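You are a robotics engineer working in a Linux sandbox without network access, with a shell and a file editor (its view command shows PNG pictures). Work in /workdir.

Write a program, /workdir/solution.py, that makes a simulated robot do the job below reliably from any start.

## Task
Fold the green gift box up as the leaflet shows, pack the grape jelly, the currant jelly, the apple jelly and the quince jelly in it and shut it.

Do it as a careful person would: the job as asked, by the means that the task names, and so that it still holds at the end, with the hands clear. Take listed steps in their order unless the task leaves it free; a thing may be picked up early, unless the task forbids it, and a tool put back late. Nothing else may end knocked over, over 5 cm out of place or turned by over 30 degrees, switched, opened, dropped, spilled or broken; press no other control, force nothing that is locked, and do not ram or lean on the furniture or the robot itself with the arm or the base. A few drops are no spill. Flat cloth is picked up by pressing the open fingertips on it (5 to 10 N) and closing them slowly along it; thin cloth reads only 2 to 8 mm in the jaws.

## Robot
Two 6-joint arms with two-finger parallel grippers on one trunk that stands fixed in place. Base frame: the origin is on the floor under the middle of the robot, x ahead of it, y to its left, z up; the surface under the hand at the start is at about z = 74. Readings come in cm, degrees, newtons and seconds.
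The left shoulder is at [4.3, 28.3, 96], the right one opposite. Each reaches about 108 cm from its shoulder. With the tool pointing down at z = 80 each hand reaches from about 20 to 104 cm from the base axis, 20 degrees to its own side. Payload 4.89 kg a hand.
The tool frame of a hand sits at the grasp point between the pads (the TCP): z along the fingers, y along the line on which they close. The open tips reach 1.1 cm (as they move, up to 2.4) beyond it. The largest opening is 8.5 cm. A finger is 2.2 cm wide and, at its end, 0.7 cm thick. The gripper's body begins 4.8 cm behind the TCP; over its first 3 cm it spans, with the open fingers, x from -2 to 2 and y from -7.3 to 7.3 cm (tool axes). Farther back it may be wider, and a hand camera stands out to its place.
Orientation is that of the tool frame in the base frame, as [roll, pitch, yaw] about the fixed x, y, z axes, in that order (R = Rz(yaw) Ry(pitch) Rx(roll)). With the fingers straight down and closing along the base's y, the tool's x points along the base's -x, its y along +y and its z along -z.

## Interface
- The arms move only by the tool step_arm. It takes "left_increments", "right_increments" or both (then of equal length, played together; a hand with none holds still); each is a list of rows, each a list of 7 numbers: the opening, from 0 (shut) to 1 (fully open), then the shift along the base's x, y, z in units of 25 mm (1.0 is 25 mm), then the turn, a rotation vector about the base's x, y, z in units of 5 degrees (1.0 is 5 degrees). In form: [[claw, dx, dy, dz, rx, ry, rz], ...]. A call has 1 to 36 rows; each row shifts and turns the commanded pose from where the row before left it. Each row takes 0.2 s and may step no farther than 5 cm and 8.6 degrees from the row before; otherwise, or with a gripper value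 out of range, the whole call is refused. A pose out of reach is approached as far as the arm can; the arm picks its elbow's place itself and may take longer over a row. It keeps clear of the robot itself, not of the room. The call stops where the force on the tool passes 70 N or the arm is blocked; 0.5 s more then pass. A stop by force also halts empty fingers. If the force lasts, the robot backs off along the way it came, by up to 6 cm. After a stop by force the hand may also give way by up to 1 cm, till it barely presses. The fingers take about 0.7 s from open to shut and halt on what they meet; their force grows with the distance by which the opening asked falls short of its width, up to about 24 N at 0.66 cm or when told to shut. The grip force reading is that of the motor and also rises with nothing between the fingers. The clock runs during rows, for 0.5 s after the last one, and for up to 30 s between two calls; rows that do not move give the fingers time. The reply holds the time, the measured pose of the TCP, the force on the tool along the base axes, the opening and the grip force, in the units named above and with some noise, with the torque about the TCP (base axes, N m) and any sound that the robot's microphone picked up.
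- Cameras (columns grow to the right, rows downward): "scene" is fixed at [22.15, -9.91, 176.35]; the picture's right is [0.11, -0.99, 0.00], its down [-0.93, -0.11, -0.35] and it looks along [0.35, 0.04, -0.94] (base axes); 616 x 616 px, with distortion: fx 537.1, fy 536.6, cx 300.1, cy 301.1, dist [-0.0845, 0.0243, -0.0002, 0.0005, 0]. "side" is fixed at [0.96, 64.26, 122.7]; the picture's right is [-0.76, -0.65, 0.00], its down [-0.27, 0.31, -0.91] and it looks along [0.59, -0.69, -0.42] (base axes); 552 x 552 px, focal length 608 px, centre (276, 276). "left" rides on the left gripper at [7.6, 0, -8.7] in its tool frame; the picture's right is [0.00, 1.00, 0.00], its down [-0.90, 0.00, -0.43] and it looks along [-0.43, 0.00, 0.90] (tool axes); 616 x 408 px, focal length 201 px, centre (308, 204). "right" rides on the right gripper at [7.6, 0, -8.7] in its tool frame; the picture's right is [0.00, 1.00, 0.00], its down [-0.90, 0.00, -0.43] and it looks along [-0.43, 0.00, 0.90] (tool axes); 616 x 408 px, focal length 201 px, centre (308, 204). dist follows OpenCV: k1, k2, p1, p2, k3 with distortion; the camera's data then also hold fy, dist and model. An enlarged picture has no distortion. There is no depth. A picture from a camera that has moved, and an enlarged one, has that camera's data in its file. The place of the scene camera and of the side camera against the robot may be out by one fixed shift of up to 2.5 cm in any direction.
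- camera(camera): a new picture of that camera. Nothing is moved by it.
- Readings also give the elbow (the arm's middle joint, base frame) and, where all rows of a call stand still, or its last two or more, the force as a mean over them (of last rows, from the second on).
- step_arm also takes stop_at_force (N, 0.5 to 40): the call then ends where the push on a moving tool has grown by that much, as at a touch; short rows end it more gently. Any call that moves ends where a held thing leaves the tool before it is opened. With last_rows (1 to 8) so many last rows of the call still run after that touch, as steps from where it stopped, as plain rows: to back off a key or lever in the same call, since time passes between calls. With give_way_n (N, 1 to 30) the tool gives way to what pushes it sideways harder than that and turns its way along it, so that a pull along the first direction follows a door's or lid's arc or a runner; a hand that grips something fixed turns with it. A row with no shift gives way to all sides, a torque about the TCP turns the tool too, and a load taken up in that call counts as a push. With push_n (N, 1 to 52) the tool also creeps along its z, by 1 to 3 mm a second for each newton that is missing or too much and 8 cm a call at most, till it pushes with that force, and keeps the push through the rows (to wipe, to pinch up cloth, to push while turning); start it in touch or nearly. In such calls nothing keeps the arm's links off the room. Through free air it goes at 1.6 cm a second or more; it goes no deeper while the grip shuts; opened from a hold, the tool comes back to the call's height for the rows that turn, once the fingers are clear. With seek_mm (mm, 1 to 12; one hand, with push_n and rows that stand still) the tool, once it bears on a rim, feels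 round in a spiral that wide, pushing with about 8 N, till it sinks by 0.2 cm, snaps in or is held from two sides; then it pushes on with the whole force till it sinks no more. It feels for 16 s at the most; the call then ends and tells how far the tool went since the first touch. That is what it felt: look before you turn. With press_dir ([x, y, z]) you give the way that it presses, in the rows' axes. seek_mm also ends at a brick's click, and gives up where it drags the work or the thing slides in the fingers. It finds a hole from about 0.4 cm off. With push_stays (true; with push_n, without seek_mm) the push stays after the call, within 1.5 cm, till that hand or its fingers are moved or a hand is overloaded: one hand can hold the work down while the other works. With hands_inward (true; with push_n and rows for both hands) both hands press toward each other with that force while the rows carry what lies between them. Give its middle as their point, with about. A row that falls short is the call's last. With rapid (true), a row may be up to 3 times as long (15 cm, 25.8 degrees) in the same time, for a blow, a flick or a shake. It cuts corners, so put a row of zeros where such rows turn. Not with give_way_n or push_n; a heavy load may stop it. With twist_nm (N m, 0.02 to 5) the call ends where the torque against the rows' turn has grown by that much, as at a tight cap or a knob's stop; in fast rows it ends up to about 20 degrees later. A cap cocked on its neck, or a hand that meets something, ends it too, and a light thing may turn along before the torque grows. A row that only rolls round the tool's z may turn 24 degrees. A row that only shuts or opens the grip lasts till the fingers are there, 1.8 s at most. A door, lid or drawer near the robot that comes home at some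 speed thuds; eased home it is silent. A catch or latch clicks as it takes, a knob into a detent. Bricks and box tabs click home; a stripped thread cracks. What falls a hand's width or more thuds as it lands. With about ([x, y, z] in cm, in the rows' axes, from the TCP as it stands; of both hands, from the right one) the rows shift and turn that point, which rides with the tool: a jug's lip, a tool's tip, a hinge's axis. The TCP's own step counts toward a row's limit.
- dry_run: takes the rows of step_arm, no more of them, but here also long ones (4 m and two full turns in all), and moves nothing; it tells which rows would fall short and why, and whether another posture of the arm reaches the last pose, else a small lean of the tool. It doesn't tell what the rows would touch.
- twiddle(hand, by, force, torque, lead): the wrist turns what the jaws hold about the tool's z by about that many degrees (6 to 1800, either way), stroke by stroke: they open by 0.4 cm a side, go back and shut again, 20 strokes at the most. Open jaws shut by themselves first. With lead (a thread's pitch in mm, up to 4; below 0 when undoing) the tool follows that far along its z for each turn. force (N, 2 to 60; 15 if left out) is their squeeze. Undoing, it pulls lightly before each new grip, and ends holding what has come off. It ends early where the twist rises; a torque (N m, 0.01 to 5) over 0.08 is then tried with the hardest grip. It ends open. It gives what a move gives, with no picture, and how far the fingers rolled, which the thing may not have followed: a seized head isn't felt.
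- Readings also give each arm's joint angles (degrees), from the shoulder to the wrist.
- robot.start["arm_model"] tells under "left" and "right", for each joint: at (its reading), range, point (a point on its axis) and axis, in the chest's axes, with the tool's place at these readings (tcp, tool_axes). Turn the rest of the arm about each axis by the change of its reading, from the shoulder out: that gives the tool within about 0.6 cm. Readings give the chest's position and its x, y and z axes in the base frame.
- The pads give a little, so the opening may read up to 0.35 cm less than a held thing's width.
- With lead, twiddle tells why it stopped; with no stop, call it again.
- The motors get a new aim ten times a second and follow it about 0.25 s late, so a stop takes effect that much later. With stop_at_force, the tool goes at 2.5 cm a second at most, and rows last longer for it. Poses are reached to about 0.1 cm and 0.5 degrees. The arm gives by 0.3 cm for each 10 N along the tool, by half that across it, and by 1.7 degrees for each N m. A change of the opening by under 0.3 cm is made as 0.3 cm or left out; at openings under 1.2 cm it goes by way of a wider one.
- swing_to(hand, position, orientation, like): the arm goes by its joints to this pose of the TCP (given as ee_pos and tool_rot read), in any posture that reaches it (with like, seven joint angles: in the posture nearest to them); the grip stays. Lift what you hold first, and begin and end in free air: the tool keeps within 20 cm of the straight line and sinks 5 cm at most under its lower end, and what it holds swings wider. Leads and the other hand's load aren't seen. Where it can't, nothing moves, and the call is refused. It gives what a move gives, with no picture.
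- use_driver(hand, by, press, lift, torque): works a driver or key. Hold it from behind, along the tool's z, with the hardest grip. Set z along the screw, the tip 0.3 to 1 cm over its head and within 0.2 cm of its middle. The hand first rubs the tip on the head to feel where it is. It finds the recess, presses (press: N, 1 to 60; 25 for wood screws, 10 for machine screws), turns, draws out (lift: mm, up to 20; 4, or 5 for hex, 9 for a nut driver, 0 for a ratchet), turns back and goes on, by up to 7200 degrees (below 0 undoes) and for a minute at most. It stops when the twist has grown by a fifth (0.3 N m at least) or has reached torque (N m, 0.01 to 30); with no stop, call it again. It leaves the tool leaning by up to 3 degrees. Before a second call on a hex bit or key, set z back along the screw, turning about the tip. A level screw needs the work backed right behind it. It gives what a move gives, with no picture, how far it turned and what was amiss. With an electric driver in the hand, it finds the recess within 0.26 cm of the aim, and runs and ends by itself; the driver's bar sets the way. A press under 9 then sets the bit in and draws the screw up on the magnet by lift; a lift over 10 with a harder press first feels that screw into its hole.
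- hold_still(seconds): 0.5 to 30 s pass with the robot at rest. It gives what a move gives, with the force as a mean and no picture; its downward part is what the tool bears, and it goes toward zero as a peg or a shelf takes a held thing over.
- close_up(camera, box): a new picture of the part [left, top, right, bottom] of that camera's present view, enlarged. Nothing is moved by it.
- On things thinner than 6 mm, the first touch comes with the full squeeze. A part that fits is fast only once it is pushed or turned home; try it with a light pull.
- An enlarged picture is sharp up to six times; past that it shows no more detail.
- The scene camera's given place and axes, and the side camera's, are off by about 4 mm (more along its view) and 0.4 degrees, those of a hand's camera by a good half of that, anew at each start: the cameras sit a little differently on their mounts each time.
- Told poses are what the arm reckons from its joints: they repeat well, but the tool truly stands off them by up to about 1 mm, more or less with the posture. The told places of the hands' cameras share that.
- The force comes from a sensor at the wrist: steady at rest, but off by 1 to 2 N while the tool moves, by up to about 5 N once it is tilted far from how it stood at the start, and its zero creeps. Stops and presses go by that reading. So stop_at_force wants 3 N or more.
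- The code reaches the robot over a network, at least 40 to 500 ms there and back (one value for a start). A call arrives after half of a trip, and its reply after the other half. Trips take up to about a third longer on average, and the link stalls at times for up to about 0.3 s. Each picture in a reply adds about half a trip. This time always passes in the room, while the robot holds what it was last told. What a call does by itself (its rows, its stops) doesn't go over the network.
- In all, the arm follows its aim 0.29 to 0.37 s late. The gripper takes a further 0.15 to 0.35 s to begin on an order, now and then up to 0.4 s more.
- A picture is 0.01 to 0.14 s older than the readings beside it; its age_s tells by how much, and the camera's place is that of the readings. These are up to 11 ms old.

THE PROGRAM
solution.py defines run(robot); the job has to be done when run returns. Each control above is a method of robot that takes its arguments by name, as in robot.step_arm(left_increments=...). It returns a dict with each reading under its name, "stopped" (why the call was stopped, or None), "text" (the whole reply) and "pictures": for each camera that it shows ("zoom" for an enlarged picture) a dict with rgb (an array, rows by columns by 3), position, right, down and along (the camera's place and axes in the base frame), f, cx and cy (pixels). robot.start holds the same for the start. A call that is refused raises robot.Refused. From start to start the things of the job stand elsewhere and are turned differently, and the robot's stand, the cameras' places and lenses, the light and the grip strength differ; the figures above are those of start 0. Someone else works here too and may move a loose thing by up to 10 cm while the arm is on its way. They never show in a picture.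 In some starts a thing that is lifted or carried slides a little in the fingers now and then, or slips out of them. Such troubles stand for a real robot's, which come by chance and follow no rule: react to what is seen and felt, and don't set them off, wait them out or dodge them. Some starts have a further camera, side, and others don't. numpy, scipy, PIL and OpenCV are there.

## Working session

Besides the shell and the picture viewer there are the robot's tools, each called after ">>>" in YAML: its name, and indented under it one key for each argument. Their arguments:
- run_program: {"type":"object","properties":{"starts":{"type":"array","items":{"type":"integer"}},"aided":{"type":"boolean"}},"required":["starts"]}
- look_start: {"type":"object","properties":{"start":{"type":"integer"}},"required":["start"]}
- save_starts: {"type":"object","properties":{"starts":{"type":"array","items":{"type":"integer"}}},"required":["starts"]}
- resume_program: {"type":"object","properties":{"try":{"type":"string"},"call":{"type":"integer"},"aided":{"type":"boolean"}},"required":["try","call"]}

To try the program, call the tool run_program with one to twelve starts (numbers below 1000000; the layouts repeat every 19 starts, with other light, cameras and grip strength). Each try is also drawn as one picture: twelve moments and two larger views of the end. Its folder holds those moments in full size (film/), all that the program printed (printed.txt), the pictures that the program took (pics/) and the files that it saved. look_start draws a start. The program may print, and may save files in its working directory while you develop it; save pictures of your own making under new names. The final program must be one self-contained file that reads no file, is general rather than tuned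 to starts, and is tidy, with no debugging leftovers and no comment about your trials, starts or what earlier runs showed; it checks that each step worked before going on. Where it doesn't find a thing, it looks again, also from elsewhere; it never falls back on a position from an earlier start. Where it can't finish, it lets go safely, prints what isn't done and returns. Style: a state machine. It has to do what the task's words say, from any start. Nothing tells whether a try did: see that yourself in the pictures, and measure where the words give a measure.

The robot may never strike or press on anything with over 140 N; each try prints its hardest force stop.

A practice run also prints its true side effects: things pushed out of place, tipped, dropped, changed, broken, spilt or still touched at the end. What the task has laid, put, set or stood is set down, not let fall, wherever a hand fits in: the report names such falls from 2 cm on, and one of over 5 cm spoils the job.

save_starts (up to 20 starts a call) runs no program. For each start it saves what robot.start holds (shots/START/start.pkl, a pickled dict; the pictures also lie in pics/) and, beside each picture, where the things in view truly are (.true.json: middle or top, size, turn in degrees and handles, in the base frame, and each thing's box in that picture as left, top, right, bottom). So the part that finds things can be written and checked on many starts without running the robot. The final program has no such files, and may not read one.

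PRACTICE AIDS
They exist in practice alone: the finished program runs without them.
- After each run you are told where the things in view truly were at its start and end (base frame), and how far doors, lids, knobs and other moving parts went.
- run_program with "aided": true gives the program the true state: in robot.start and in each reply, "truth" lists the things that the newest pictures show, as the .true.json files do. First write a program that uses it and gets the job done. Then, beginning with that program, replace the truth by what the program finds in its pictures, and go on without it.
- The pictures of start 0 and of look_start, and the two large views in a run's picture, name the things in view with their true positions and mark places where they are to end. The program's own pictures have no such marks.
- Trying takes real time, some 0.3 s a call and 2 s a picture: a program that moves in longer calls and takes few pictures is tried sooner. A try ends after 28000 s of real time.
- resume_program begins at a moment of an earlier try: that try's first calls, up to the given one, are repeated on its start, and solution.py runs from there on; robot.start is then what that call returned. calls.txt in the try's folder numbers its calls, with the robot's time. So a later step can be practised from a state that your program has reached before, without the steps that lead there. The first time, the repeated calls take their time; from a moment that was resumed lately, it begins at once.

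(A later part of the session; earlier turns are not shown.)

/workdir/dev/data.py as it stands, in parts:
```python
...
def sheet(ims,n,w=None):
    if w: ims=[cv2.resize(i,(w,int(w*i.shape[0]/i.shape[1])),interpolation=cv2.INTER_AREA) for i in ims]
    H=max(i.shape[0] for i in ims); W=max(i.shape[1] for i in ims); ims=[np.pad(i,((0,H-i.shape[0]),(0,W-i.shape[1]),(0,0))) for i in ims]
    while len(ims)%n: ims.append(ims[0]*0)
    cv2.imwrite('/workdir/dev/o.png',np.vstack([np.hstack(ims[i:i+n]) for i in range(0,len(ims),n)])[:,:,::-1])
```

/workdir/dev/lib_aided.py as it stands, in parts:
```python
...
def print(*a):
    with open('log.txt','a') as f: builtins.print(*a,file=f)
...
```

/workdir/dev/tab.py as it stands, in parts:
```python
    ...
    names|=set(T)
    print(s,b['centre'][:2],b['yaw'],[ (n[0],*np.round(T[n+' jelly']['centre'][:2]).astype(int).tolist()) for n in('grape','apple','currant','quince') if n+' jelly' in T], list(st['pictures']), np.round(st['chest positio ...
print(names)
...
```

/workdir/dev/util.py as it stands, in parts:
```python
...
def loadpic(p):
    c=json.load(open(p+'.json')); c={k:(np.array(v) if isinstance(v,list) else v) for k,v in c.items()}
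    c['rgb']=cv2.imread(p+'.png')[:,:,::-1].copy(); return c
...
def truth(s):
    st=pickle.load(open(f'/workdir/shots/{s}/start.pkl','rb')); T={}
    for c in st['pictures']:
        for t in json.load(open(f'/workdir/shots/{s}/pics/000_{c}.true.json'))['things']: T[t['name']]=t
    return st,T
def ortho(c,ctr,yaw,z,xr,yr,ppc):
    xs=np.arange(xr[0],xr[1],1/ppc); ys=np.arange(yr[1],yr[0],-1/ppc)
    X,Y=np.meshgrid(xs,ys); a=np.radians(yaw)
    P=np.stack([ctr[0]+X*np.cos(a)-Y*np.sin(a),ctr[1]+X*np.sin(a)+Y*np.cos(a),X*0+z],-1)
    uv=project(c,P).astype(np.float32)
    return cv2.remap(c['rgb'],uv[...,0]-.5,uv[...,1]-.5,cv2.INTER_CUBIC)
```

```bash
cd /workdir && cat dev/build.py dev/kin.py dev/mock.py dev/util.py dev/data.py dev/x1.py dev/last.sh dev/sheet.py; echo ------; cat dev/t1.py dev/t2.py dev/t3.py; echo -----; cat dev/e22.py; ls runs | tail -20
```

```text
"""build.py [extra files]: concatenates dev/src/*.py (+ extras) into solution.py"""
import sys,glob
fs=sorted(glob.glob('/workdir/dev/src/*.py'))+sys.argv[1:]
open('/workdir/solution.py','w').write('\n\n\n'.join(open(f).read().strip('\n') for f in fs)+'\n')
import numpy as np
from scipy.spatial.transform import Rotation as Rot
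class Arm:
    def __init__(s,start,h):
        m=start['arm_model'][h]; k=[0,1,3,4,5,6]
        s.q0=np.array(m['at'])[k]; s.p=np.array(m['point'])[k]+[0,0,96]; s.a=np.array(m['axis'])[k]; s.a/=np.linalg.norm(s.a,axis=1)[:,None]
        s.lim=np.array(m['range'])[k]; s.tcp=np.array(m['tcp'])+[0,0,96]; s.R=np.array(m['tool_axes']).T; s.q=s.q0.copy()
    def fk(s,q):
        R=np.eye(3); t=np.zeros(3); P=[]; A=[]
        for i in range(6):
            P.append(R@s.p[i]+t); A.append(R@s.a[i])
            Ri=Rot.from_rotvec(s.a[i]*np.radians(q[i]-s.q0[i])).as_matrix()
            t=t+R@(s.p[i]-Ri@s.p[i]); R=R@Ri
        return R@s.tcp+t,R@s.R,np.array(P),np.array(A)
    def ik(s,p,R,q=None):
        q=(s.q if q is None else q).copy()
        for it in range(40):
            pp,RR,P,A=s.fk(q); e=np.r_[p-pp,20*Rot.from_matrix(R@RR.T).as_rotvec()]
            if np.linalg.norm(e)<.03: break
            J=np.r_[np.cross(A,pp-P).T,20*A.T]
            d=np.degrees(np.linalg.solve(J.T@J+.5*np.eye(6),J.T@e)); q=np.clip(q+d*min(1,15/np.abs(d).max()),s.lim[:,0],s.lim[:,1])
        return q,np.linalg.norm(e)
    def caps(s,q,g):
        p,R,P,A=s.fk(q); T=lambda x,y,z:p+R@[x,y,z]; w=4.25*g
        inw=P[1]-P[0]; inw/=np.linalg.norm(inw); c=T(0,0,-24.2); rad=(c-P[4])/np.linalg.norm(c-P[4]); e=P[2]+inw*13
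        L=[('upper',P[1],e,6),('elbow',e,P[2],6),('fore',P[2],P[3],4.5),('w1',P[3],P[4],4.3),('w2',P[4]-rad*2,c,4.3),('w3',T(0,0,-26.5),T(0,0,-16),4.2),('base',T(0,0,-16),T(0,0,-10),3.9),
           ('knuck',T(0,-4.4-g,-6.3),T(0,4.4+g,-6.3),2.1),('cam',T(3,0,-12),T(7.8,0,-9.3),2.4)]
        for k in (-1,1): L+=[('link',T(0,k*(4.4+g),-6),T(0,k*(w+.9),-1.8),1.5),('fing',T(0,k*(w+.6),-2),T(0,k*(w+.4),1.4-1.2*g),1.15)]
        return L
def segdist(a,b,c,d):
    t=np.linspace(0,1,9)[:,None]; X=a+(b-a)*t; u=np.clip((X-c)@(d-c)/((d-c)@(d-c)),0,1)[:,None]
    return np.linalg.norm(X-c-u*(d-c),axis=1).min()
def clearance(A,B):
    return min((min(segdist(a,b,c,d),segdist(c,d,a,b))-r-t,n,m) for n,a,b,r in A for m,c,d,t in B if np.linalg.norm(a+b-c-d)/2<(np.linalg.norm(a-b)+np.linalg.norm(c-d))/2+r+t+15 or n==m=='upper')
"""kinematic dry run of solution.py: reach and arm-arm clearance.  usage: mock.py start [x y yaw]"""
import sys,pickle,io,contextlib; sys.path.insert(0,'/workdir/dev'); sys.path.insert(0,'/workdir')
from kin import *; from util import truth
import traceback
class Mock:
    mock=True
    class Refused(Exception): pass
    def __init__(s,n,pose=None):
        s.start,T=truth(n); s.T=T
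        if pose: T['green gift box']['centre'][:2]=pose[:2]; T['green gift box']['yaw']=pose[2]
        s.start['truth']=list(T.values()); s.arm={h:Arm(s.start,h) for h in('left','right')}
        s.p={h:np.array(s.start[h+'_ee_pos']) for h in s.arm}; s.R={h:Rot.from_euler('xyz',s.start[h+'_tool_rot'],degrees=True).as_matrix() for h in s.arm}; s.g={h:1. for h in s.arm}; s.n=0; s.t=0
    def reply(s,stop=None):
        r={'stopped':stop,'text':'','time':round(s.t,1),'pictures':{}}
        for h in s.arm: r.update({h+'_ee_pos':s.p[h].tolist(),h+'_tool_rot':Rot.from_matrix(s.R[h]).as_euler('xyz',degrees=True).tolist(),h+'_ft_force':[0,0,0],h+'_wrist_torque':[0,0,0],h+'_width':s.g[h]*8.53,h+'_gripper_force':0})
        return r
    def step_arm(s,**kw):
        s.n+=1; rows={h:kw[h+'_increments'] for h in s.arm if h+'_increments' in kw}; N=len(next(iter(rows.values()))); worst=(99,); bad=0; stop=None
        for i in range(N):
            moved=False
            for h in rows:
                r=np.array(rows[h][i]); assert np.linalg.norm(r[1:4])*2.5<=5 and np.linalg.norm(r[4:])*5<=8.6,'row too long'
                if np.abs(r[1:]).max()<1e-9 and r[0]==s.g[h]: continue
                moved=True; s.g[h]=r[0]; s.p[h]=s.p[h]+r[1:4]*2.5; s.R[h]=Rot.from_rotvec(r[4:]*5,degrees=True).as_matrix()@s.R[h]
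                s.arm[h].q,e=s.arm[h].ik(s.p[h],s.R[h]); bad=max(bad,e,(6-s.arm[h].q[2])/10)
                if 'stop_at_force' in kw and r[3]<0 and (s.p[h]+s.R[h][:,2]*(2.4-1.3*s.g[h]))[2]<74.3: stop='as was asked'
            s.t+=.2
            if moved: worst=min(worst,(*clearance(*[s.arm[h].caps(s.arm[h].q,s.g[h]) for h in s.arm]),i,N))
            if stop: break
        s.t+=.9
        if worst[0]<1.5 or bad>.2:
            where=' < '.join(f'{f.name}:{f.lineno}' for f in traceback.extract_stack()[::-1] if 'solution' in f.filename and f.name not in('step','go','mv','rel'))
            print(f'call {s.n}: clear {worst[0]:.1f} {worst[1:]} reach err {bad:.1f}',where,file=sys.stderr)
        return s.reply(stop)
    def hold_still(s,**kw): return s.reply()
    def camera(s,camera): return {'pictures':{camera:s.start['pictures'][camera]}}
    def close_up(s,**kw): return {}
if __name__=='__main__':
    import solution
    m=Mock(int(sys.argv[1]),[float(x) for x in sys.argv[2:5]] or None)
    with contextlib.redirect_stdout(io.StringIO()): solution.run(m)
    print('calls',m.n,'time',round(m.t))
import json,pickle,numpy as np,cv2
def loadpic(p):
    c=json.load(open(p+'.json')); c={k:(np.array(v) if isinstance(v,list) else v) for k,v in c.items()}
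    c['rgb']=cv2.imread(p+'.png')[:,:,::-1].copy(); return c
def project(c,P):
    d=np.asarray(P,float)-c['position']
    z=d@c['along']; x=d@c['right']/z; y=d@c['down']/z
    if c.get('dist') is not None:
        k1,k2,p1,p2,k3=c['dist']; r2=x*x+y*y; g=1+k1*r2+k2*r2*r2+k3*r2**3
        x,y=x*g+2*p1*x*y+p2*(r2+2*x*x), y*g+p1*(r2+2*y*y)+2*p2*x*y
    return np.stack([c['f']*x+c['cx'],c.get('fy',c['f'])*y+c['cy']],-1)
def truth(s):
    st=pickle.load(open(f'/workdir/shots/{s}/start.pkl','rb')); T={}
    for c in st['pictures']:
        for t in json.load(open(f'/workdir/shots/{s}/pics/000_{c}.true.json'))['things']: T[t['name']]=t
    return st,T
def ortho(c,ctr,yaw,z,xr,yr,ppc):
    xs=np.arange(xr[0],xr[1],1/ppc); ys=np.arange(yr[1],yr[0],-1/ppc)
    X,Y=np.meshgrid(xs,ys); a=np.radians(yaw)
    P=np.stack([ctr[0]+X*np.cos(a)-Y*np.sin(a),ctr[1]+X*np.sin(a)+Y*np.cos(a),X*0+z],-1)
    uv=project(c,P).astype(np.float32)
    return cv2.remap(c['rgb'],uv[...,0]-.5,uv[...,1]-.5,cv2.INTER_CUBIC)
import sys,glob,json; sys.path.insert(0,'/workdir/dev'); sys.path.insert(0,'/workdir')
from util import *
def survey():
    for d in sorted(glob.glob('/workdir/runs/033_*')):
        fs=[f[:-4] for f in sorted(glob.glob(d+'/pics/*.png')) if '000_' not in f]; L=json.load(open(d+'/truth.json'))
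        yield int(d.split('start')[1]),[(l[0],loadpic(f)) for f,l in zip(fs,L)],L[-1][1]
def sheet(ims,n,w=None):
    if w: ims=[cv2.resize(i,(w,int(w*i.shape[0]/i.shape[1])),interpolation=cv2.INTER_AREA) for i in ims]
    H=max(i.shape[0] for i in ims); W=max(i.shape[1] for i in ims); ims=[np.pad(i,((0,H-i.shape[0]),(0,W-i.shape[1]),(0,0))) for i in ims]
    while len(ims)%n: ims.append(ims[0]*0)
    cv2.imwrite('/workdir/dev/o.png',np.vstack([np.hstack(ims[i:i+n]) for i in range(0,len(ims),n)])[:,:,::-1])
import json
def run(robot):
    a=Arms(robot); T={}; L=[]
    def note(r):
        for t in r.get('truth') or []: T[t['name']]=t
    note(robot.start)
    def pics(hs=HANDS):
        for h in hs: r=robot.camera(camera=h); note(r); L.append((h,dict(T),a.reading[h+'_ee_pos'],a.reading[h+'_tool_rot']))
    a.travel({'left':[Pose(vec(58,20,110),pointing_down(180),0)],'right':[Pose(vec(58,-24,110),pointing_down(180),0)]}); pics()
    a.travel({'left':[Pose(vec(72,22,108),pointing_down(90),0)],'right':[Pose(vec(72,-30,108),pointing_down(-90),0)]}); pics()
    b=T['green gift box']; c=vec(*b['centre'][:2],94); y=turn(UP,b['yaw'])[:,1]; c=c+6*y; y*=np.sign(y[1]); c[0]=min(c[0],70)
    a.travel({'left':[Pose(c+12*y,pointing_down(180),0)],'right':[Pose(c-12*y,pointing_down(180),0)]}); pics()
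    P={}
    for h,n in (('left','apple'),('right','currant')):
        j=vec(*T[n+' jelly']['centre'][:2],87); j[0]=min(j[0],88); P[h]=[Pose(j+[0,0,12],pointing_down(90 if h=='left' else -90),1),Pose(j,pointing_down(90 if h=='left' else -90),1)]
    a.travel(P); pics()
    json.dump(L,open('truth.json','w'))
#!/bin/bash
# print the newest run's log (or that of runs/$2*)
d=$(ls -d /workdir/runs/$2* | tail -1); echo $d; cat $d/log.txt $d/printed.txt 2>/dev/null | cut -c1-${1:-230}
import sys,glob,cv2,numpy as np
d=sorted(glob.glob('/workdir/runs/*'))[-1] if len(sys.argv)<2 or sys.argv[1]=='-' else glob.glob(f'/workdir/runs/{sys.argv[1]}*')[0]
fs=sorted(glob.glob(d+'/pics/'+(sys.argv[2] if len(sys.argv)>2 else '*zoom')+'.png'))
if len(sys.argv)>3: fs=eval('fs['+sys.argv[3]+']')
n=int(sys.argv[4]) if len(sys.argv)>4 else 4; w=1400//n; ims=[]
for f in fs:
    im=cv2.imread(f); im=cv2.resize(im,(w,int(w*im.shape[0]/im.shape[1])),interpolation=cv2.INTER_AREA); cv2.putText(im,f.split('/')[-1][:-4],(3,14),0,.5,(0,255,255),1); ims.append(im)
H=max(i.shape[0] for i in ims); ims=[np.pad(i,((0,H-i.shape[0]),(0,0),(0,0))) for i in ims]
while len(ims)%n: ims.append(ims[0]*0)
cv2.imwrite('/workdir/dev/o.png',np.vstack([np.hstack(ims[i:i+n]) for i in range(0,len(ims),n)]))
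------
from data import *
import solution as S, time
np.set_printoptions(precision=2,suppress=True,linewidth=200)
acc=[]
for n,P,T in survey():
    V=[S.View(h,c) for h,c in P]; b=T['green gift box']; t=time.time()
    box=S.search_box(S.Box(dict(x=70,y=0,z=74,heading=0)),V[:4],25,range(0,360,5)); t1=time.time()-t
    c=box.state.copy()
    box,sup,sd=S.fit_box(box,V[:6],dict(x=3,y=3,heading=5))
    c2=box.state.copy()
    M={h:np.zeros(6) for h in S.HANDS}
    box,sup2,sd=S.fit_box(box,V[:6],dict(x=3,y=3,heading=5,z=.01),M,(5,3,3,3))
    e=lambda c:np.array([c['x']-b['centre'][0],c['y']-b['centre'][1],S.wrap(c['heading']-90-b['yaw']),c['z']-74])
    print(n,e(c),e(c2),sup,e(box.state),sup2,M['left'],M['right'],f'{t1:.1f} {time.time()-t:.1f}')
    for v in V[4:6]:
        Y,X=np.meshgrid(np.arange(-20,32,1/28),np.arange(-15,15,1/28)); px,_=v.project(box.to_base(np.stack([X,Y,X*0+.2],-1)))
        w=v.sample(v.green|v.bright|cv2.dilate(v.green.astype(np.uint8),np.ones((5,5)))>0,px); acc.append((v.sample(v.greenness,px)*w,w))
g=sum(a for a,w in acc)+sum(a[::-1] for a,w in acc); g/=sum(w+w[::-1] for a,w in acc)+1e-6
im=np.dstack([np.clip((g+.05)*900,0,255)]*3).astype(np.uint8)
for p in S.PANELS.values():
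    o=np.array(p.outline); cv2.polylines(im,[np.round(np.c_[o[:,1]+20,o[:,0]+15]*28*8).astype(np.int32)],True,(255,0,0),1,cv2.LINE_AA,3)
np.save('/tmp/g.npy',g); sheet([im[420:]],1)
from data import *
import solution as S, time
np.set_printoptions(precision=2,suppress=True,linewidth=200)
def report(T,tag):
    out=[]
    for name,p,sc,hue,w in S.DEBUG[::-1]:
        d=p-T[name+' jelly']['centre'][:2]
        out.append(f"{name[0]}{'' if np.hypot(*d)<1 else '!!'+str(p.round().astype(int))} {sc:.2f} h{hue:.0f}"+(f" e{np.hypot(*d):.2f}" if np.hypot(*d)<1 else ''))
    print(tag,' | '.join(out)); S.DEBUG.clear()
for n,P,T in survey():
    V=[S.View(h,c) for h,c in P]; V0=[S.View(h,loadpic(f"/workdir/runs/033_start{n}/pics/000_{h}")) for h in S.HANDS]
    box=S.search_box(S.Box(dict(x=70,y=0,z=74,heading=0)),V[:4],25,range(0,360,5))
    box,sup,sd=S.fit_box(box,V[:6],dict(x=3,y=3,heading=5))
    M={h:np.zeros(6) for h in S.HANDS}
    box,sup2,sd=S.fit_box(box,V[:6],dict(x=3,y=3,heading=5,z=.01),M,(5,3,3,3))
    for v in V+V0: v.mount(M[v.hand])
    t=time.time(); S.find_jars(V[:6]+V0,box.origin,55,.25); report(T,f'{n} {time.time()-t:.1f}s')
    for v,name in zip(V[6:],('apple','currant')):
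        S.find_jars([v],np.array([*T[name+' jelly']['centre'][:2],74])+[.03,.04,0],13,.1); report(T,'    hover '+name)
from data import *
import solution as S, time, pickle
ims=[]
def draw(tb,box,J,n):
    g=S.table_grid(np.array([70,-8,74.]),56,.3)[62:-62]
    im=np.zeros(g.shape[:2]+(3,),np.uint8); im[tb.from_edge(g)>0]=(190,180,150); im[tb.from_things(g)<0]=(200,60,60)
    px=lambda p:np.round((p[...,:2]-g[0,0,:2])/.3).astype(np.int32)[...,::-1]
    for s in np.split(box.corners(),S.SLAB_ENDS[:-1]): cv2.fillConvexPoly(im,cv2.convexHull(px(s)),(60,130,80))
    for p in J: cv2.circle(im,tuple(px(p).tolist()),7,(250,200,0),-1)
    im=im[::-1,::-1].copy(); cv2.putText(im,str(n),(3,18),0,.6,(255,255,0),2); return im
if __name__=='__main__':
  for n,P,T in survey():
    d=glob.glob(f'/workdir/runs/033_start{n}')[0]
    V=[S.View(h,c) for h,c in P[:6]]+[S.View(h,loadpic(f'{d}/pics/000_{h}')) for h in S.HANDS]
    box=S.search_box(S.Box(dict(x=70,y=0,z=74,heading=0)),V[:4],25,range(0,360,5))
    box,sup,sd=S.fit_box(box,V,dict(x=3,y=3,heading=5))
    M={h:np.zeros(6) for h in S.HANDS}
    box,sup2,sd=S.fit_box(box,V,dict(x=3,y=3,heading=5,z=.01),M,(5,3,3,3))
    J=[p for p,s in S.find_jars(V,np.array([66,-5,74.]),55,.25).values()]
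    t=time.time(); tb=S.Table(V,box,J); print(n,len(J),round(time.time()-t,1),[(h,round(b[0],2),b[1] and (b[1][0][:2].round(2).tolist(),b[1][1])) for h,b in S.DEBUG2]); S.DEBUG2.clear()
    ims.append(draw(tb,box,J,n))
  sheet(ims,4)
-----
def main(robot):
    g=Job(robot); F,L=g.F,g.L; s=g; g.quiet=('Rs','Ls','Rfe','Lfe','fw','wt','iw','Rbe','Lbe')
    if g.mock: s.mv(L,s.at((0,36,12),s.ori(0))); s.mv(F,s.at((0,17.9,.3),s.ori(0,(0,-30))))
    else: s.view((0,20,3),34); s.lidframe()
    s.flap()
    s.wing(-1)
    s.goto(L,(0,30,8),s.ori(0)); s.goto(L,(14,26,8),s.ori(0))
    s.wing(1)
    s.lid_free()
    if not g.mock: s.pic('scene'); s.pic('side')
    for n,p in (('grape',(3.4,-1.4)),('currant',(3.4,3.4)),('apple',(-3.4,-1.4)),('quince',(-3.4,3.4))): s.pack(n+' jelly',p)
    s.frame(); s.shut()
022_start6
022_start9
023_start9
024_start9
025_start9
026_start9
027_start9
028_start9
029_start9
030_start9
031_start9
032_start9
033_start19
033_start20
033_start24
033_start25
033_start27
033_start31
033_start33
033_start37
```

View /workdir/start0/pics/000_scene.png

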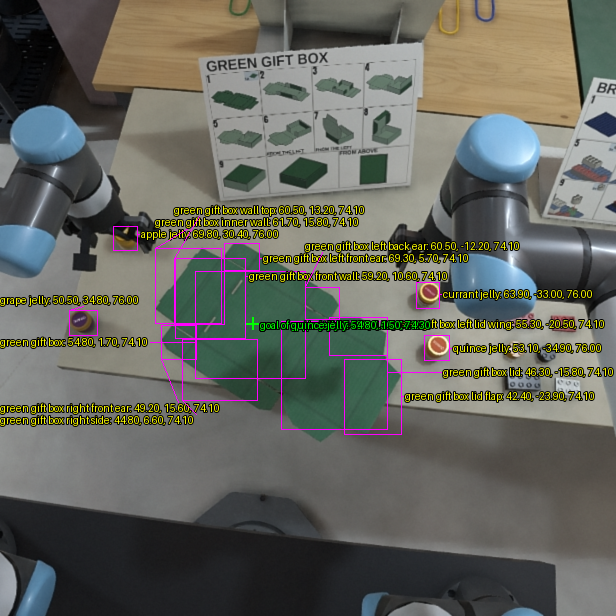

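```bash
cd /workdir/dev && cat > t5.py <<'EOF'
from data import *
ims=[]
for n in range(19):
    st,T=truth(n); c=loadpic(f'/workdir/shots/{n}/pics/000_scene')
    b=T['green gift box']
    print(n,b['centre'][:2],b['yaw'],{k[0]:T[k+' jelly']['centre'][:2] for k in('grape','currant','apple','quince') if k+' jelly' in T},[k for k in T if 'green' not in k and 'jelly' not in k], st['left_ee_pos'],st['right_ee_pos'])
    im=ortho(c,(72,-5),-90,74,(-62,62),(-45,45),2.8)
    cv2.putText(im,str(n),(3,18),0,.6,(255,255,0),2); ims.append(im)
sheet(ims,4)
EOF
python t5.py
```

```text
0 [54.8, 1.7] 154.0 {'g': [50.5, 34.8], 'c': [63.9, -33.0], 'a': [69.8, 30.4], 'q': [53.1, -34.9]} [] [58.6, 22.14, 97.74] [56.73, -27.62, 104.89]
1 [81.8, -10.3] 33.0 {'g': [85.4, 23.2], 'c': [64.3, -42.5], 'a': [70.6, 26.6], 'q': [81.4, -37.8]} ['yellow round brick', 'black two-by-four brick', 'red two-by-four building plate'] [64.2, 16.45, 101.95] [65.24, -34.0, 99.83]
2 [78.5, 3.1] 167.0 {'g': [78.2, 28.8], 'c': [76.4, -33.8], 'a': [64.5, 26.9], 'q': [86.2, -31.6]} ['yellow round brick', 'black two-by-four brick', 'red two-by-four building plate', 'black round brick'] [55.14, 24.97, 106.71] [62.56, -30.09, 103.26]
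3 [74.0, 2.8] 161.0 {'g': [62.5, 32.4], 'c': [60.5, -33.2], 'a': [79.5, 31.0], 'q': [77.5, -28.0]} [] [61.06, 31.77, 108.07] [53.7, -16.15, 99.54]
4 [69.5, -13.5] -11.0 {'g': [61.7, 17.0], 'c': [76.5, -46.6], 'a': [79.6, 21.9], 'q': [84.6, -35.2]} [] [55.1, 10.23, 97.39] [53.97, -33.54, 106.31]
5 [66.6, 6.7] 168.0 {'g': [78.2, 27.2], 'c': [76.3, -39.0], 'a': [53.6, 32.4], 'q': [80.5, -25.4]} [] [55.75, 27.37, 101.05] [53.7, -16.09, 103.57]
6 [63.9, 1.7] -169.0 {'g': [59.6, 31.8], 'c': [54.8, -32.3], 'a': [82.9, 32.1], 'q': [77.7, -35.2]} [] [60.7, 31.47, 97.84] [63.27, -21.82, 104.3]
7 [80.3, -7.1] 178.0 {'g': [76.3, 20.8], 'c': [97.8, -37.5], 'a': [76.8, 27.9], 'q': [70.6, -43.0]} ['yellow round brick', 'black two-by-four brick', 'red two-by-four building plate', 'black round brick'] [52.26, 20.32, 102.68] [70.04, -38.04, 104.37]
8 [68.6, 10.6] 157.0 {'g': [69.8, 33.8], 'c': [69.2, -35.4], 'a': [87.3, 27.2], 'q': [76.2, -31.2]} [] [69.46, 34.55, 103.87] [69.65, -25.4, 103.15]
9 [74.7, -4.5] -177.0 {'g': [65.4, 17.2], 'c': [86.6, -45.1], 'a': [78.8, 20.2], 'q': [82.4, -37.7]} ['yellow round brick'] [65.36, 16.12, 102.28] [68.44, -39.78, 102.9]
10 [68.7, 1.5] 148.0 {'g': [58.2, 20.0], 'c': [58.3, -40.8], 'a': [74.7, 27.9], 'q': [92.3, -27.9]} ['yellow round brick', 'black two-by-four brick'] [50.77, 23.74, 107.78] [56.04, -27.45, 104.34]
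11 [69.6, 3.4] -156.0 {'g': [84.3, 20.5], 'c': [67.0, -33.1], 'a': [87.1, 29.7], 'q': [87.2, -39.0]} ['yellow round brick'] [61.5, 18.56, 99.22] [62.32, -29.58, 101.27]
12 [74.2, -6.1] 8.0 {'g': [81.2, 25.9], 'c': [68.2, -37.3], 'a': [88.8, 22.6], 'q': [87.4, -46.5]} ['black two-by-four brick'] [53.32, 17.32, 105.62] [53.59, -33.76, 102.02]
13 [73.9, 6.4] 164.0 {'g': [78.6, 40.6], 'c': [94.4, -14.8], 'a': [84.5, 39.7], 'q': [84.7, -21.5]} ['yellow round brick', 'black two-by-four brick'] [57.26, 25.52, 101.14] [64.51, -22.28, 103.0]
14 [67.3, 1.4] -150.0 {'g': [53.6, 31.1], 'c': [57.2, -17.7], 'a': [71.0, 36.5], 'q': [73.8, -28.8]} ['yellow round brick', 'black two-by-four brick'] [57.01, 25.75, 97.91] [55.05, -23.58, 98.53]
15 [65.7, -13.9] 24.0 {'g': [57.8, 28.6], 'c': [76.3, -45.3], 'a': [72.3, 27.8], 'q': [67.6, -37.9]} [] [55.25, 9.31, 104.74] [49.45, -33.26, 107.23]
16 [69.9, 5.2] -149.0 {'g': [62.6, 25.8], 'c': [69.0, -34.5], 'a': [72.2, 31.1], 'q': [92.0, -27.2]} [] [56.31, 26.44, 97.5] [55.17, -23.05, 108.13]
17 [65.4, -2.4] 35.0 {'g': [56.8, 30.1], 'c': [86.1, -38.5], 'a': [76.1, 29.6], 'q': [66.0, -38.2]} [] [66.7, 24.61, 104.59] [51.25, -22.68, 105.34]
18 [72.9, -10.2] 48.0 {'g': [57.2, 24.2], 'c': [58.4, -41.7], 'a': [75.4, 17.8], 'q': [88.2, -51.5]} [] [62.51, 9.54, 103.03] [63.63, -36.04, 101.97]
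```

View /workdir/dev/o.png

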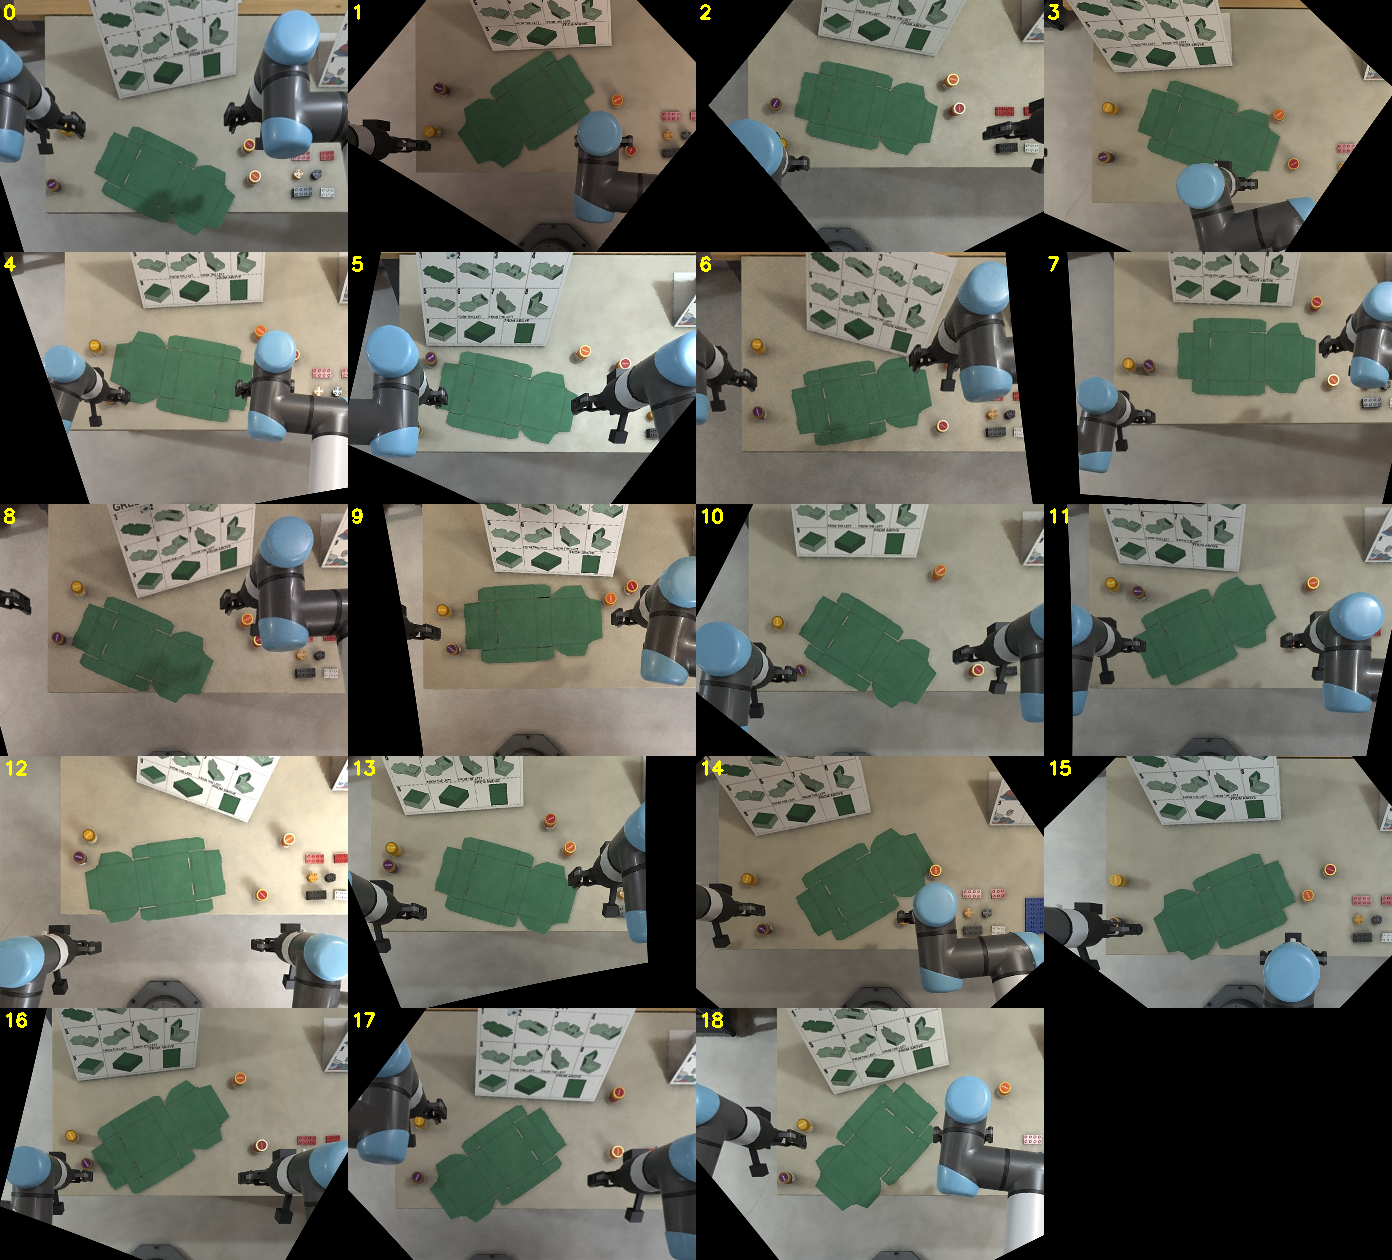

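```bash
cd /workdir/dev && nproc && for f in e15 e16 e17 e18 e19; do echo "## $f"; cat $f.py; done; for r in 025 026 027; do ./last.sh 200 $r; done
```

```text
2
## e15
def main(robot):
    g=Job(robot); F,L=g.F,g.L
    if not g.mock: g.press(F,20)
    g.ear(L,1,1); g.view(); g.show('ears',g.F)
    g.goto(L,(0,12,8),g.ori(0,(0,30)))
    if not g.mock:
        g.rel(F,(0,0,-.0)); g.press(F,20); g.rel(F,(0,6,0),step=1.5)
    g.goto(F,(0,-12,8),g.ori(0,(0,-30))); g.view(); g.frame()
    g.front_up(); g.roll()
## e16
def main(robot):
    g=Job(robot); F,L=g.F,g.L; s=g; g.quiet=('Rbe','Lbe','Rs','Ls'); R=s.ori(-90,(0,14))
    if g.mock: s.mv(L,s.at((0,5,.3),s.ori(0,(0,33)))); s.mv(F,s.at((0,-3.54,1.67),s.ori(-90)))
    s.holding={F,L}
    s.press(L,40)
    s.mv(F,s.at((0,-3.6,1.1),s.ori(-90,(0,7))),s.at((0,-3.75,.5),R)); s.show('low',F)
    for i in range(12):
        s.rel(F,(0,-.3,.06)); s.show('push',F)
        if s.f(F)[1]>35: break
    s.view((-4,-6,2),10)
    s.rel(F,(0,2.5,0)); s.show('back',F); s.rel(F,(0,0,6));  s.view((0,-6,4),22); s.show('up',F)
## e17
def main(robot):
    g=Job(robot); F,L=g.F,g.L; s=g; g.quiet=('Rbe','Lbe','Rs','Ls'); R=s.ori(-90)
    s.holding={L}
    s.rel(L,(0,-.5,.7)); s.view((-4,-6,2),10); s.frame()
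    s.mv(F,s.at((0,-7.05,7),R),s.at((0,-7.05,5.8),R))
    for i in range(10):
        s.rel(F,(0,0,-.2)); s.show('push',F)
        if s.f(F)[2]>40 or 'click' in s.r['text']: break
    print(s.r['text'])
    s.view((-4,-6,2),10)
    s.rel(F,(0,0,3));  s.view((0,-6,4),22); s.show('up',F)
## e18
def main(robot):
    g=Job(robot); F,L=g.F,g.L; s=g; g.quiet=('Rbe','Lbe','Rs','Ls','Rfe','Lfe','fw'); R=s.ori(-90)
    if g.mock: s.mv(L,s.at((0,5,.3),s.ori(0,(0,33)))); s.mv(F,s.at((0,-7,7),s.ori(-90)))
    s.holding={L}
    s.mv(F,s.at((0,-7.05,5.5),R)); s.press(F,25); s.holding={L}; s.rel(F,(0,0,4)); s.show('seated',F)
    s.goto(F,(0,-22,9),s.ori(0))
    s.rel(L,(0,-10,0),step=1.5); s.goto(L,(0,12,8),s.ori(0,(0,30))); s.view(); s.frame()
    s.back_up()
## e19
def main(robot):
    g=Job(robot); F,L=g.F,g.L; s=g; g.quiet=('Rs','Ls','Rfe','Lfe','fw','wt','iw'); R=s.ori(-90)
    if g.mock: s.mv(L,s.at((0,12,8),s.ori(0,(0,30)))); s.mv(F,s.at((0,-22,9),s.ori(0)))
    s.goto(L,(-5,12,8)); s.land(F,(0,-2),s.ori(0,(0,-30))); s.press(F,20)
    for sx in (-1,1): s.ear(L,sx,1,a0=60)
    s.goto(F,(0,-7,9)); s.view(); s.frame()
    s.back_up()
    s.lid_down()
/workdir/runs/025_start9
push  e [ 0.02 -7.02  5.62] F [-0.7 -0.3  0.8] Fo [ 0.5 -2.4 26.9] Rfe=90 fw=90 wt=70 iw=107 | [68.1, -7.9, 74.1] -176.0 t0 t=285.5 
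push  e [ 0.03 -7.02  5.61] F [-1.2 -0.   3.4] Fo [ 0.6 -2.4 26.6] Rfe=90 fw=90 wt=70 iw=107 | [68.1, -7.9, 74.1] -176.0 t0 t=286.6 
push  e [ 0.03 -7.02  5.59] F [-0.3 -0.7  7.1] Fo [ 0.4 -1.9 26.2] Rfe=90 fw=90 wt=70 iw=107 | [68.1, -7.9, 74.1] -176.0 t0 t=287.7 
push  e [ 0.03 -7.02  5.57] F [ 0.7 -1.6 11.3] Fo [ 0.6 -2.5 26.3] Rfe=90 fw=90 wt=70 iw=107 | [68.1, -7.9, 74.1] -176.0 t0 t=288.8 
push  e [ 0.04 -7.03  5.55] F [ 1.8 -2.1 15.5] Fo [ 0.2 -2.  26.2] Rfe=90 fw=90 wt=70 iw=107 | [68.1, -7.9, 74.1] -176.0 t0 t=289.9 
push  e [ 0.04 -7.03  5.55] F [ 2.9 -2.9 19.5] Fo [-0.6 -2.3 25.8] Rfe=90 fw=90 wt=70 iw=107 | [68.1, -7.9, 74.1] -176.0 t0 t=291.0 
push  e [ 0.04 -7.03  5.54] F [ 3.8 -3.7 23.6] Fo [-0.7 -2.3 25.4] Rfe=90 fw=90 wt=70 iw=107 | [68.1, -7.9, 74.1] -176.0 t0 t=292.1 
push  e [ 0.04 -7.02  5.54] F [ 4.9 -4.4 27.7] Fo [-0.9 -1.9 25.2] Rfe=90 fw=90 wt=70 iw=107 | [68.1, -7.9, 74.1] -176.0 t0 t=293.2 
push  e [ 0.04 -7.02  5.53] F [ 5.9 -5.  31.8] Fo [-1.2 -2.1 24.9] Rfe=90 fw=90 wt=70 iw=107 | [68.1, -7.9, 74.1] -176.0 t0 t=294.3 
push  e [ 0.04 -7.01  5.53] F [ 6.9 -5.8 35.7] Fo [-0.9 -1.9 24.7] Rfe=90 fw=90 wt=70 iw=107 | [68.1, -7.9, 74.1] -176.0 t0 t=295.4 
time: 295.4
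left_ee_pos: [67.56, -0.91, 81.93]
left_tool_rot: [179.7, 0.1, 94.1]
left_ft_force: [-7.3, 5.3, 35.7]
left_wrist_torque: [0.01, 0.28, -0.02]
left_width: 0.0
left_gripper_force: 26.8
left_joint angles: [24.6, 45.1, 0.0, 75.5, 120.9, 90.0, -61.3]
left_elbow: [33.1, 28.8, 126.0]
right_ee_pos: [68.49, -14.78, 76.35]
right_tool_rot: [146.4, 0.8, -177.0]
right_ft_force: [0.8, 2.0, 24.7]
right_wrist_torque: [0.26, -0.27, -0.18]
right_width: 0.0
right_gripper_force: 30.2
right_joint angles: [0.4, 42.6, 0.0, 99.0, 140.6, 56.4, -3.1]
right_elbow: [34.71, -41.09, 127.3]
left joints allow a turn about the tool's z of: [110.0, -230.0]
right joints allow a turn about the tool's z of: [170.0, -170.0]
chest position: [-0.12, 0.04, 95.99]
chest axes: [[1.0, 0.0, 0.0015], [0.0, 1.0, -0.0003], [-0.0015, 0.0003, 1.0]]
up  e [ 0.07 -7.03  6.77] F [-0.5  0.   0.6] Fo [ 0.8 -2.  27. ] Rfe=90 fw=90 wt=70 iw=107 | [68.1, -7.9, 74.1] -176.0 t0 t=296.8 
/workdir/runs/026_start9
press  e [0.   4.94 0.35] F [ 4.4 -0.9 36. ] Fo [-2.1  2.   3.1] Rfe=90 fw=90 wt=98 iw=54 | [68.3, -9.1, 74.1] -177.0 t0 t=260.1 
low  e [ 0.02 -3.74  0.6 ] F [0.9 2.9 4.2] Fo [ 4.  -1.5 35.9] Rfe=90 fw=90 wt=98 iw=60 | [68.3, -9.1, 74.1] -177.0 t0 t=261.6 
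push  e [ 0.01 -3.95  0.56] F [-0.8  5.6  3.4] Fo [ 4.3 -1.3 36.1] Rfe=90 fw=89 wt=97 iw=62 | [68.3, -9.1, 74.1] -177.0 t0 t=262.7 
push  e [ 0.01 -3.98  0.57] F [-2.3 12.2  1.8] Fo [ 4.  -1.8 36.4] Rfe=90 fw=89 wt=96 iw=63 | [68.3, -9.0, 74.1] -177.0 t0 t=263.8 
push  e [ 0.03 -4.1   0.58] F [-1.2 16.1 -0.6] Fo [ 1.8 -3.8 35.9] Rfe=90 fw=89 wt=93 iw=68 | [68.3, -9.0, 74.1] -177.0 t0 t=264.9 
push  e [ 0.05 -4.5   0.62] F [-1.1 14.7 -0.7] Fo [ 0.9 -4.9 35.7] Rfe=90 fw=89 wt=84 iw=81 | [68.3, -9.0, 74.1] -177.0 t0 t=266.0 
push  e [ 0.04 -4.85  0.65] F [-1.5 15.2  0.4] Fo [ 1.2 -5.2 35.8] Rfe=90 fw=89 wt=77 iw=92 | [68.3, -9.0, 74.1] -177.0 t0 t=267.1 
push  e [ 0.06 -5.16  0.68] F [-1.5 14.2 -1.4] Fo [ 1.4 -5.8 35.8] Rfe=90 fw=89 wt=72 iw=100 | [68.3, -8.9, 74.1] -177.0 t0 t=268.2 
push  e [ 0.05 -5.55  0.68] F [-0.3 10.6 -0.9] Fo [ 1.3 -6.1 36. ] Rfe=90 fw=90 wt=70 iw=108 | [68.3, -8.9, 74.1] -177.0 t0 t=269.2 
push  e [ 0.06 -5.79  0.69] F [-2.  14.  -1.8] Fo [ 1.3 -6.7 36.2] Rfe=90 fw=90 wt=72 iw=109 | [68.3, -8.9, 74.1] -177.0 t0 t=270.3 
push  e [ 0.13 -5.85  0.73] F [-1.1 19.2 -5.6] Fo [ 2.  -8.2 36.7] Rfe=90 fw=90 wt=72 iw=108 | [68.2, -8.9, 74.2] -177.0 t0 t=271.4 
push  e [ 0.14 -5.97  0.81] F [-0.5 23.2 -6. ] Fo [  1.8 -10.7  36.7] Rfe=90 fw=90 wt=72 iw=108 | [68.2, -8.7, 74.2] -177.0 t0 t=272.5 
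push  e [ 0.18 -6.14  0.81] F [-0.7 27.2 -5.7] Fo [  1.6 -14.7  36.9] Rfe=90 fw=90 wt=72 iw=108 bw=1 | [68.2, -8.6, 74.2] -177.0 t1 t=273.6 
push  e [ 0.23 -6.29  0.88] F [-0.7 31.2 -6.9] Fo [  1.4 -18.5  37.3] Rfe=90 fw=90 wt=72 iw=108 bw=1 | [68.1, -8.4, 74.2] -177.0 t1 t=274.7 
back  e [ 0.02 -5.11  1.08] F [-1.  -0.7  0.2] Fo [  2.2 -13.8  36.2] Rfe=90 Lfe=90 fw=90 wt=76 iw=103 | [68.2, -8.5, 74.1] -177.0 t0 t=276.6 
up  e [ 0.04 -5.1   7.01] F [-0.9 -0.6 -0.4] Fo [  1.5 -13.3  36. ] Rfe=90 Lfe?=90 fw=90 wt=77 iw=102 | [68.2, -8.5, 74.1] -177.0 t0 t=277.9 
/workdir/runs/027_start9
push  e [-0.06 -7.01  5.61] F [-0.  -0.1  0. ] Fo [-0.1 -0.4 19.9] Rfe=90 fw=90 wt=78 iw=102 | [68.1, -8.5, 74.1] -177.0 t0 t=282.8 
push  e [-0.01 -7.04  5.52] F [-0.4  0.   1.9] Fo [-0.3 -0.2 19.8] Rfe=90 fw=90 wt=79 iw=100 | [68.1, -8.5, 74.1] -177.0 t0 t=283.9 
>> ['heard: click, click']
push  e [-0.02 -7.04  5.49] F [-0.1 -0.4  5.7] Fo [-0.4 -0.3 19.4] Rfe=90 fw=90 wt=81 iw=98 | [68.1, -8.5, 74.1] -177.0 t0 t=285.0 {'heard': 'click, click'}
up  e [ 0.04 -7.05  8.14] F [ 0.1 -0.6 -0.2] Fo [-0.1 -0.1 19.7] Rfe=90 fw=90 wt=81 iw=98 | [68.1, -8.5, 74.1] -177.0 t0 t=286.4 {'heard': 'click, click'}
```

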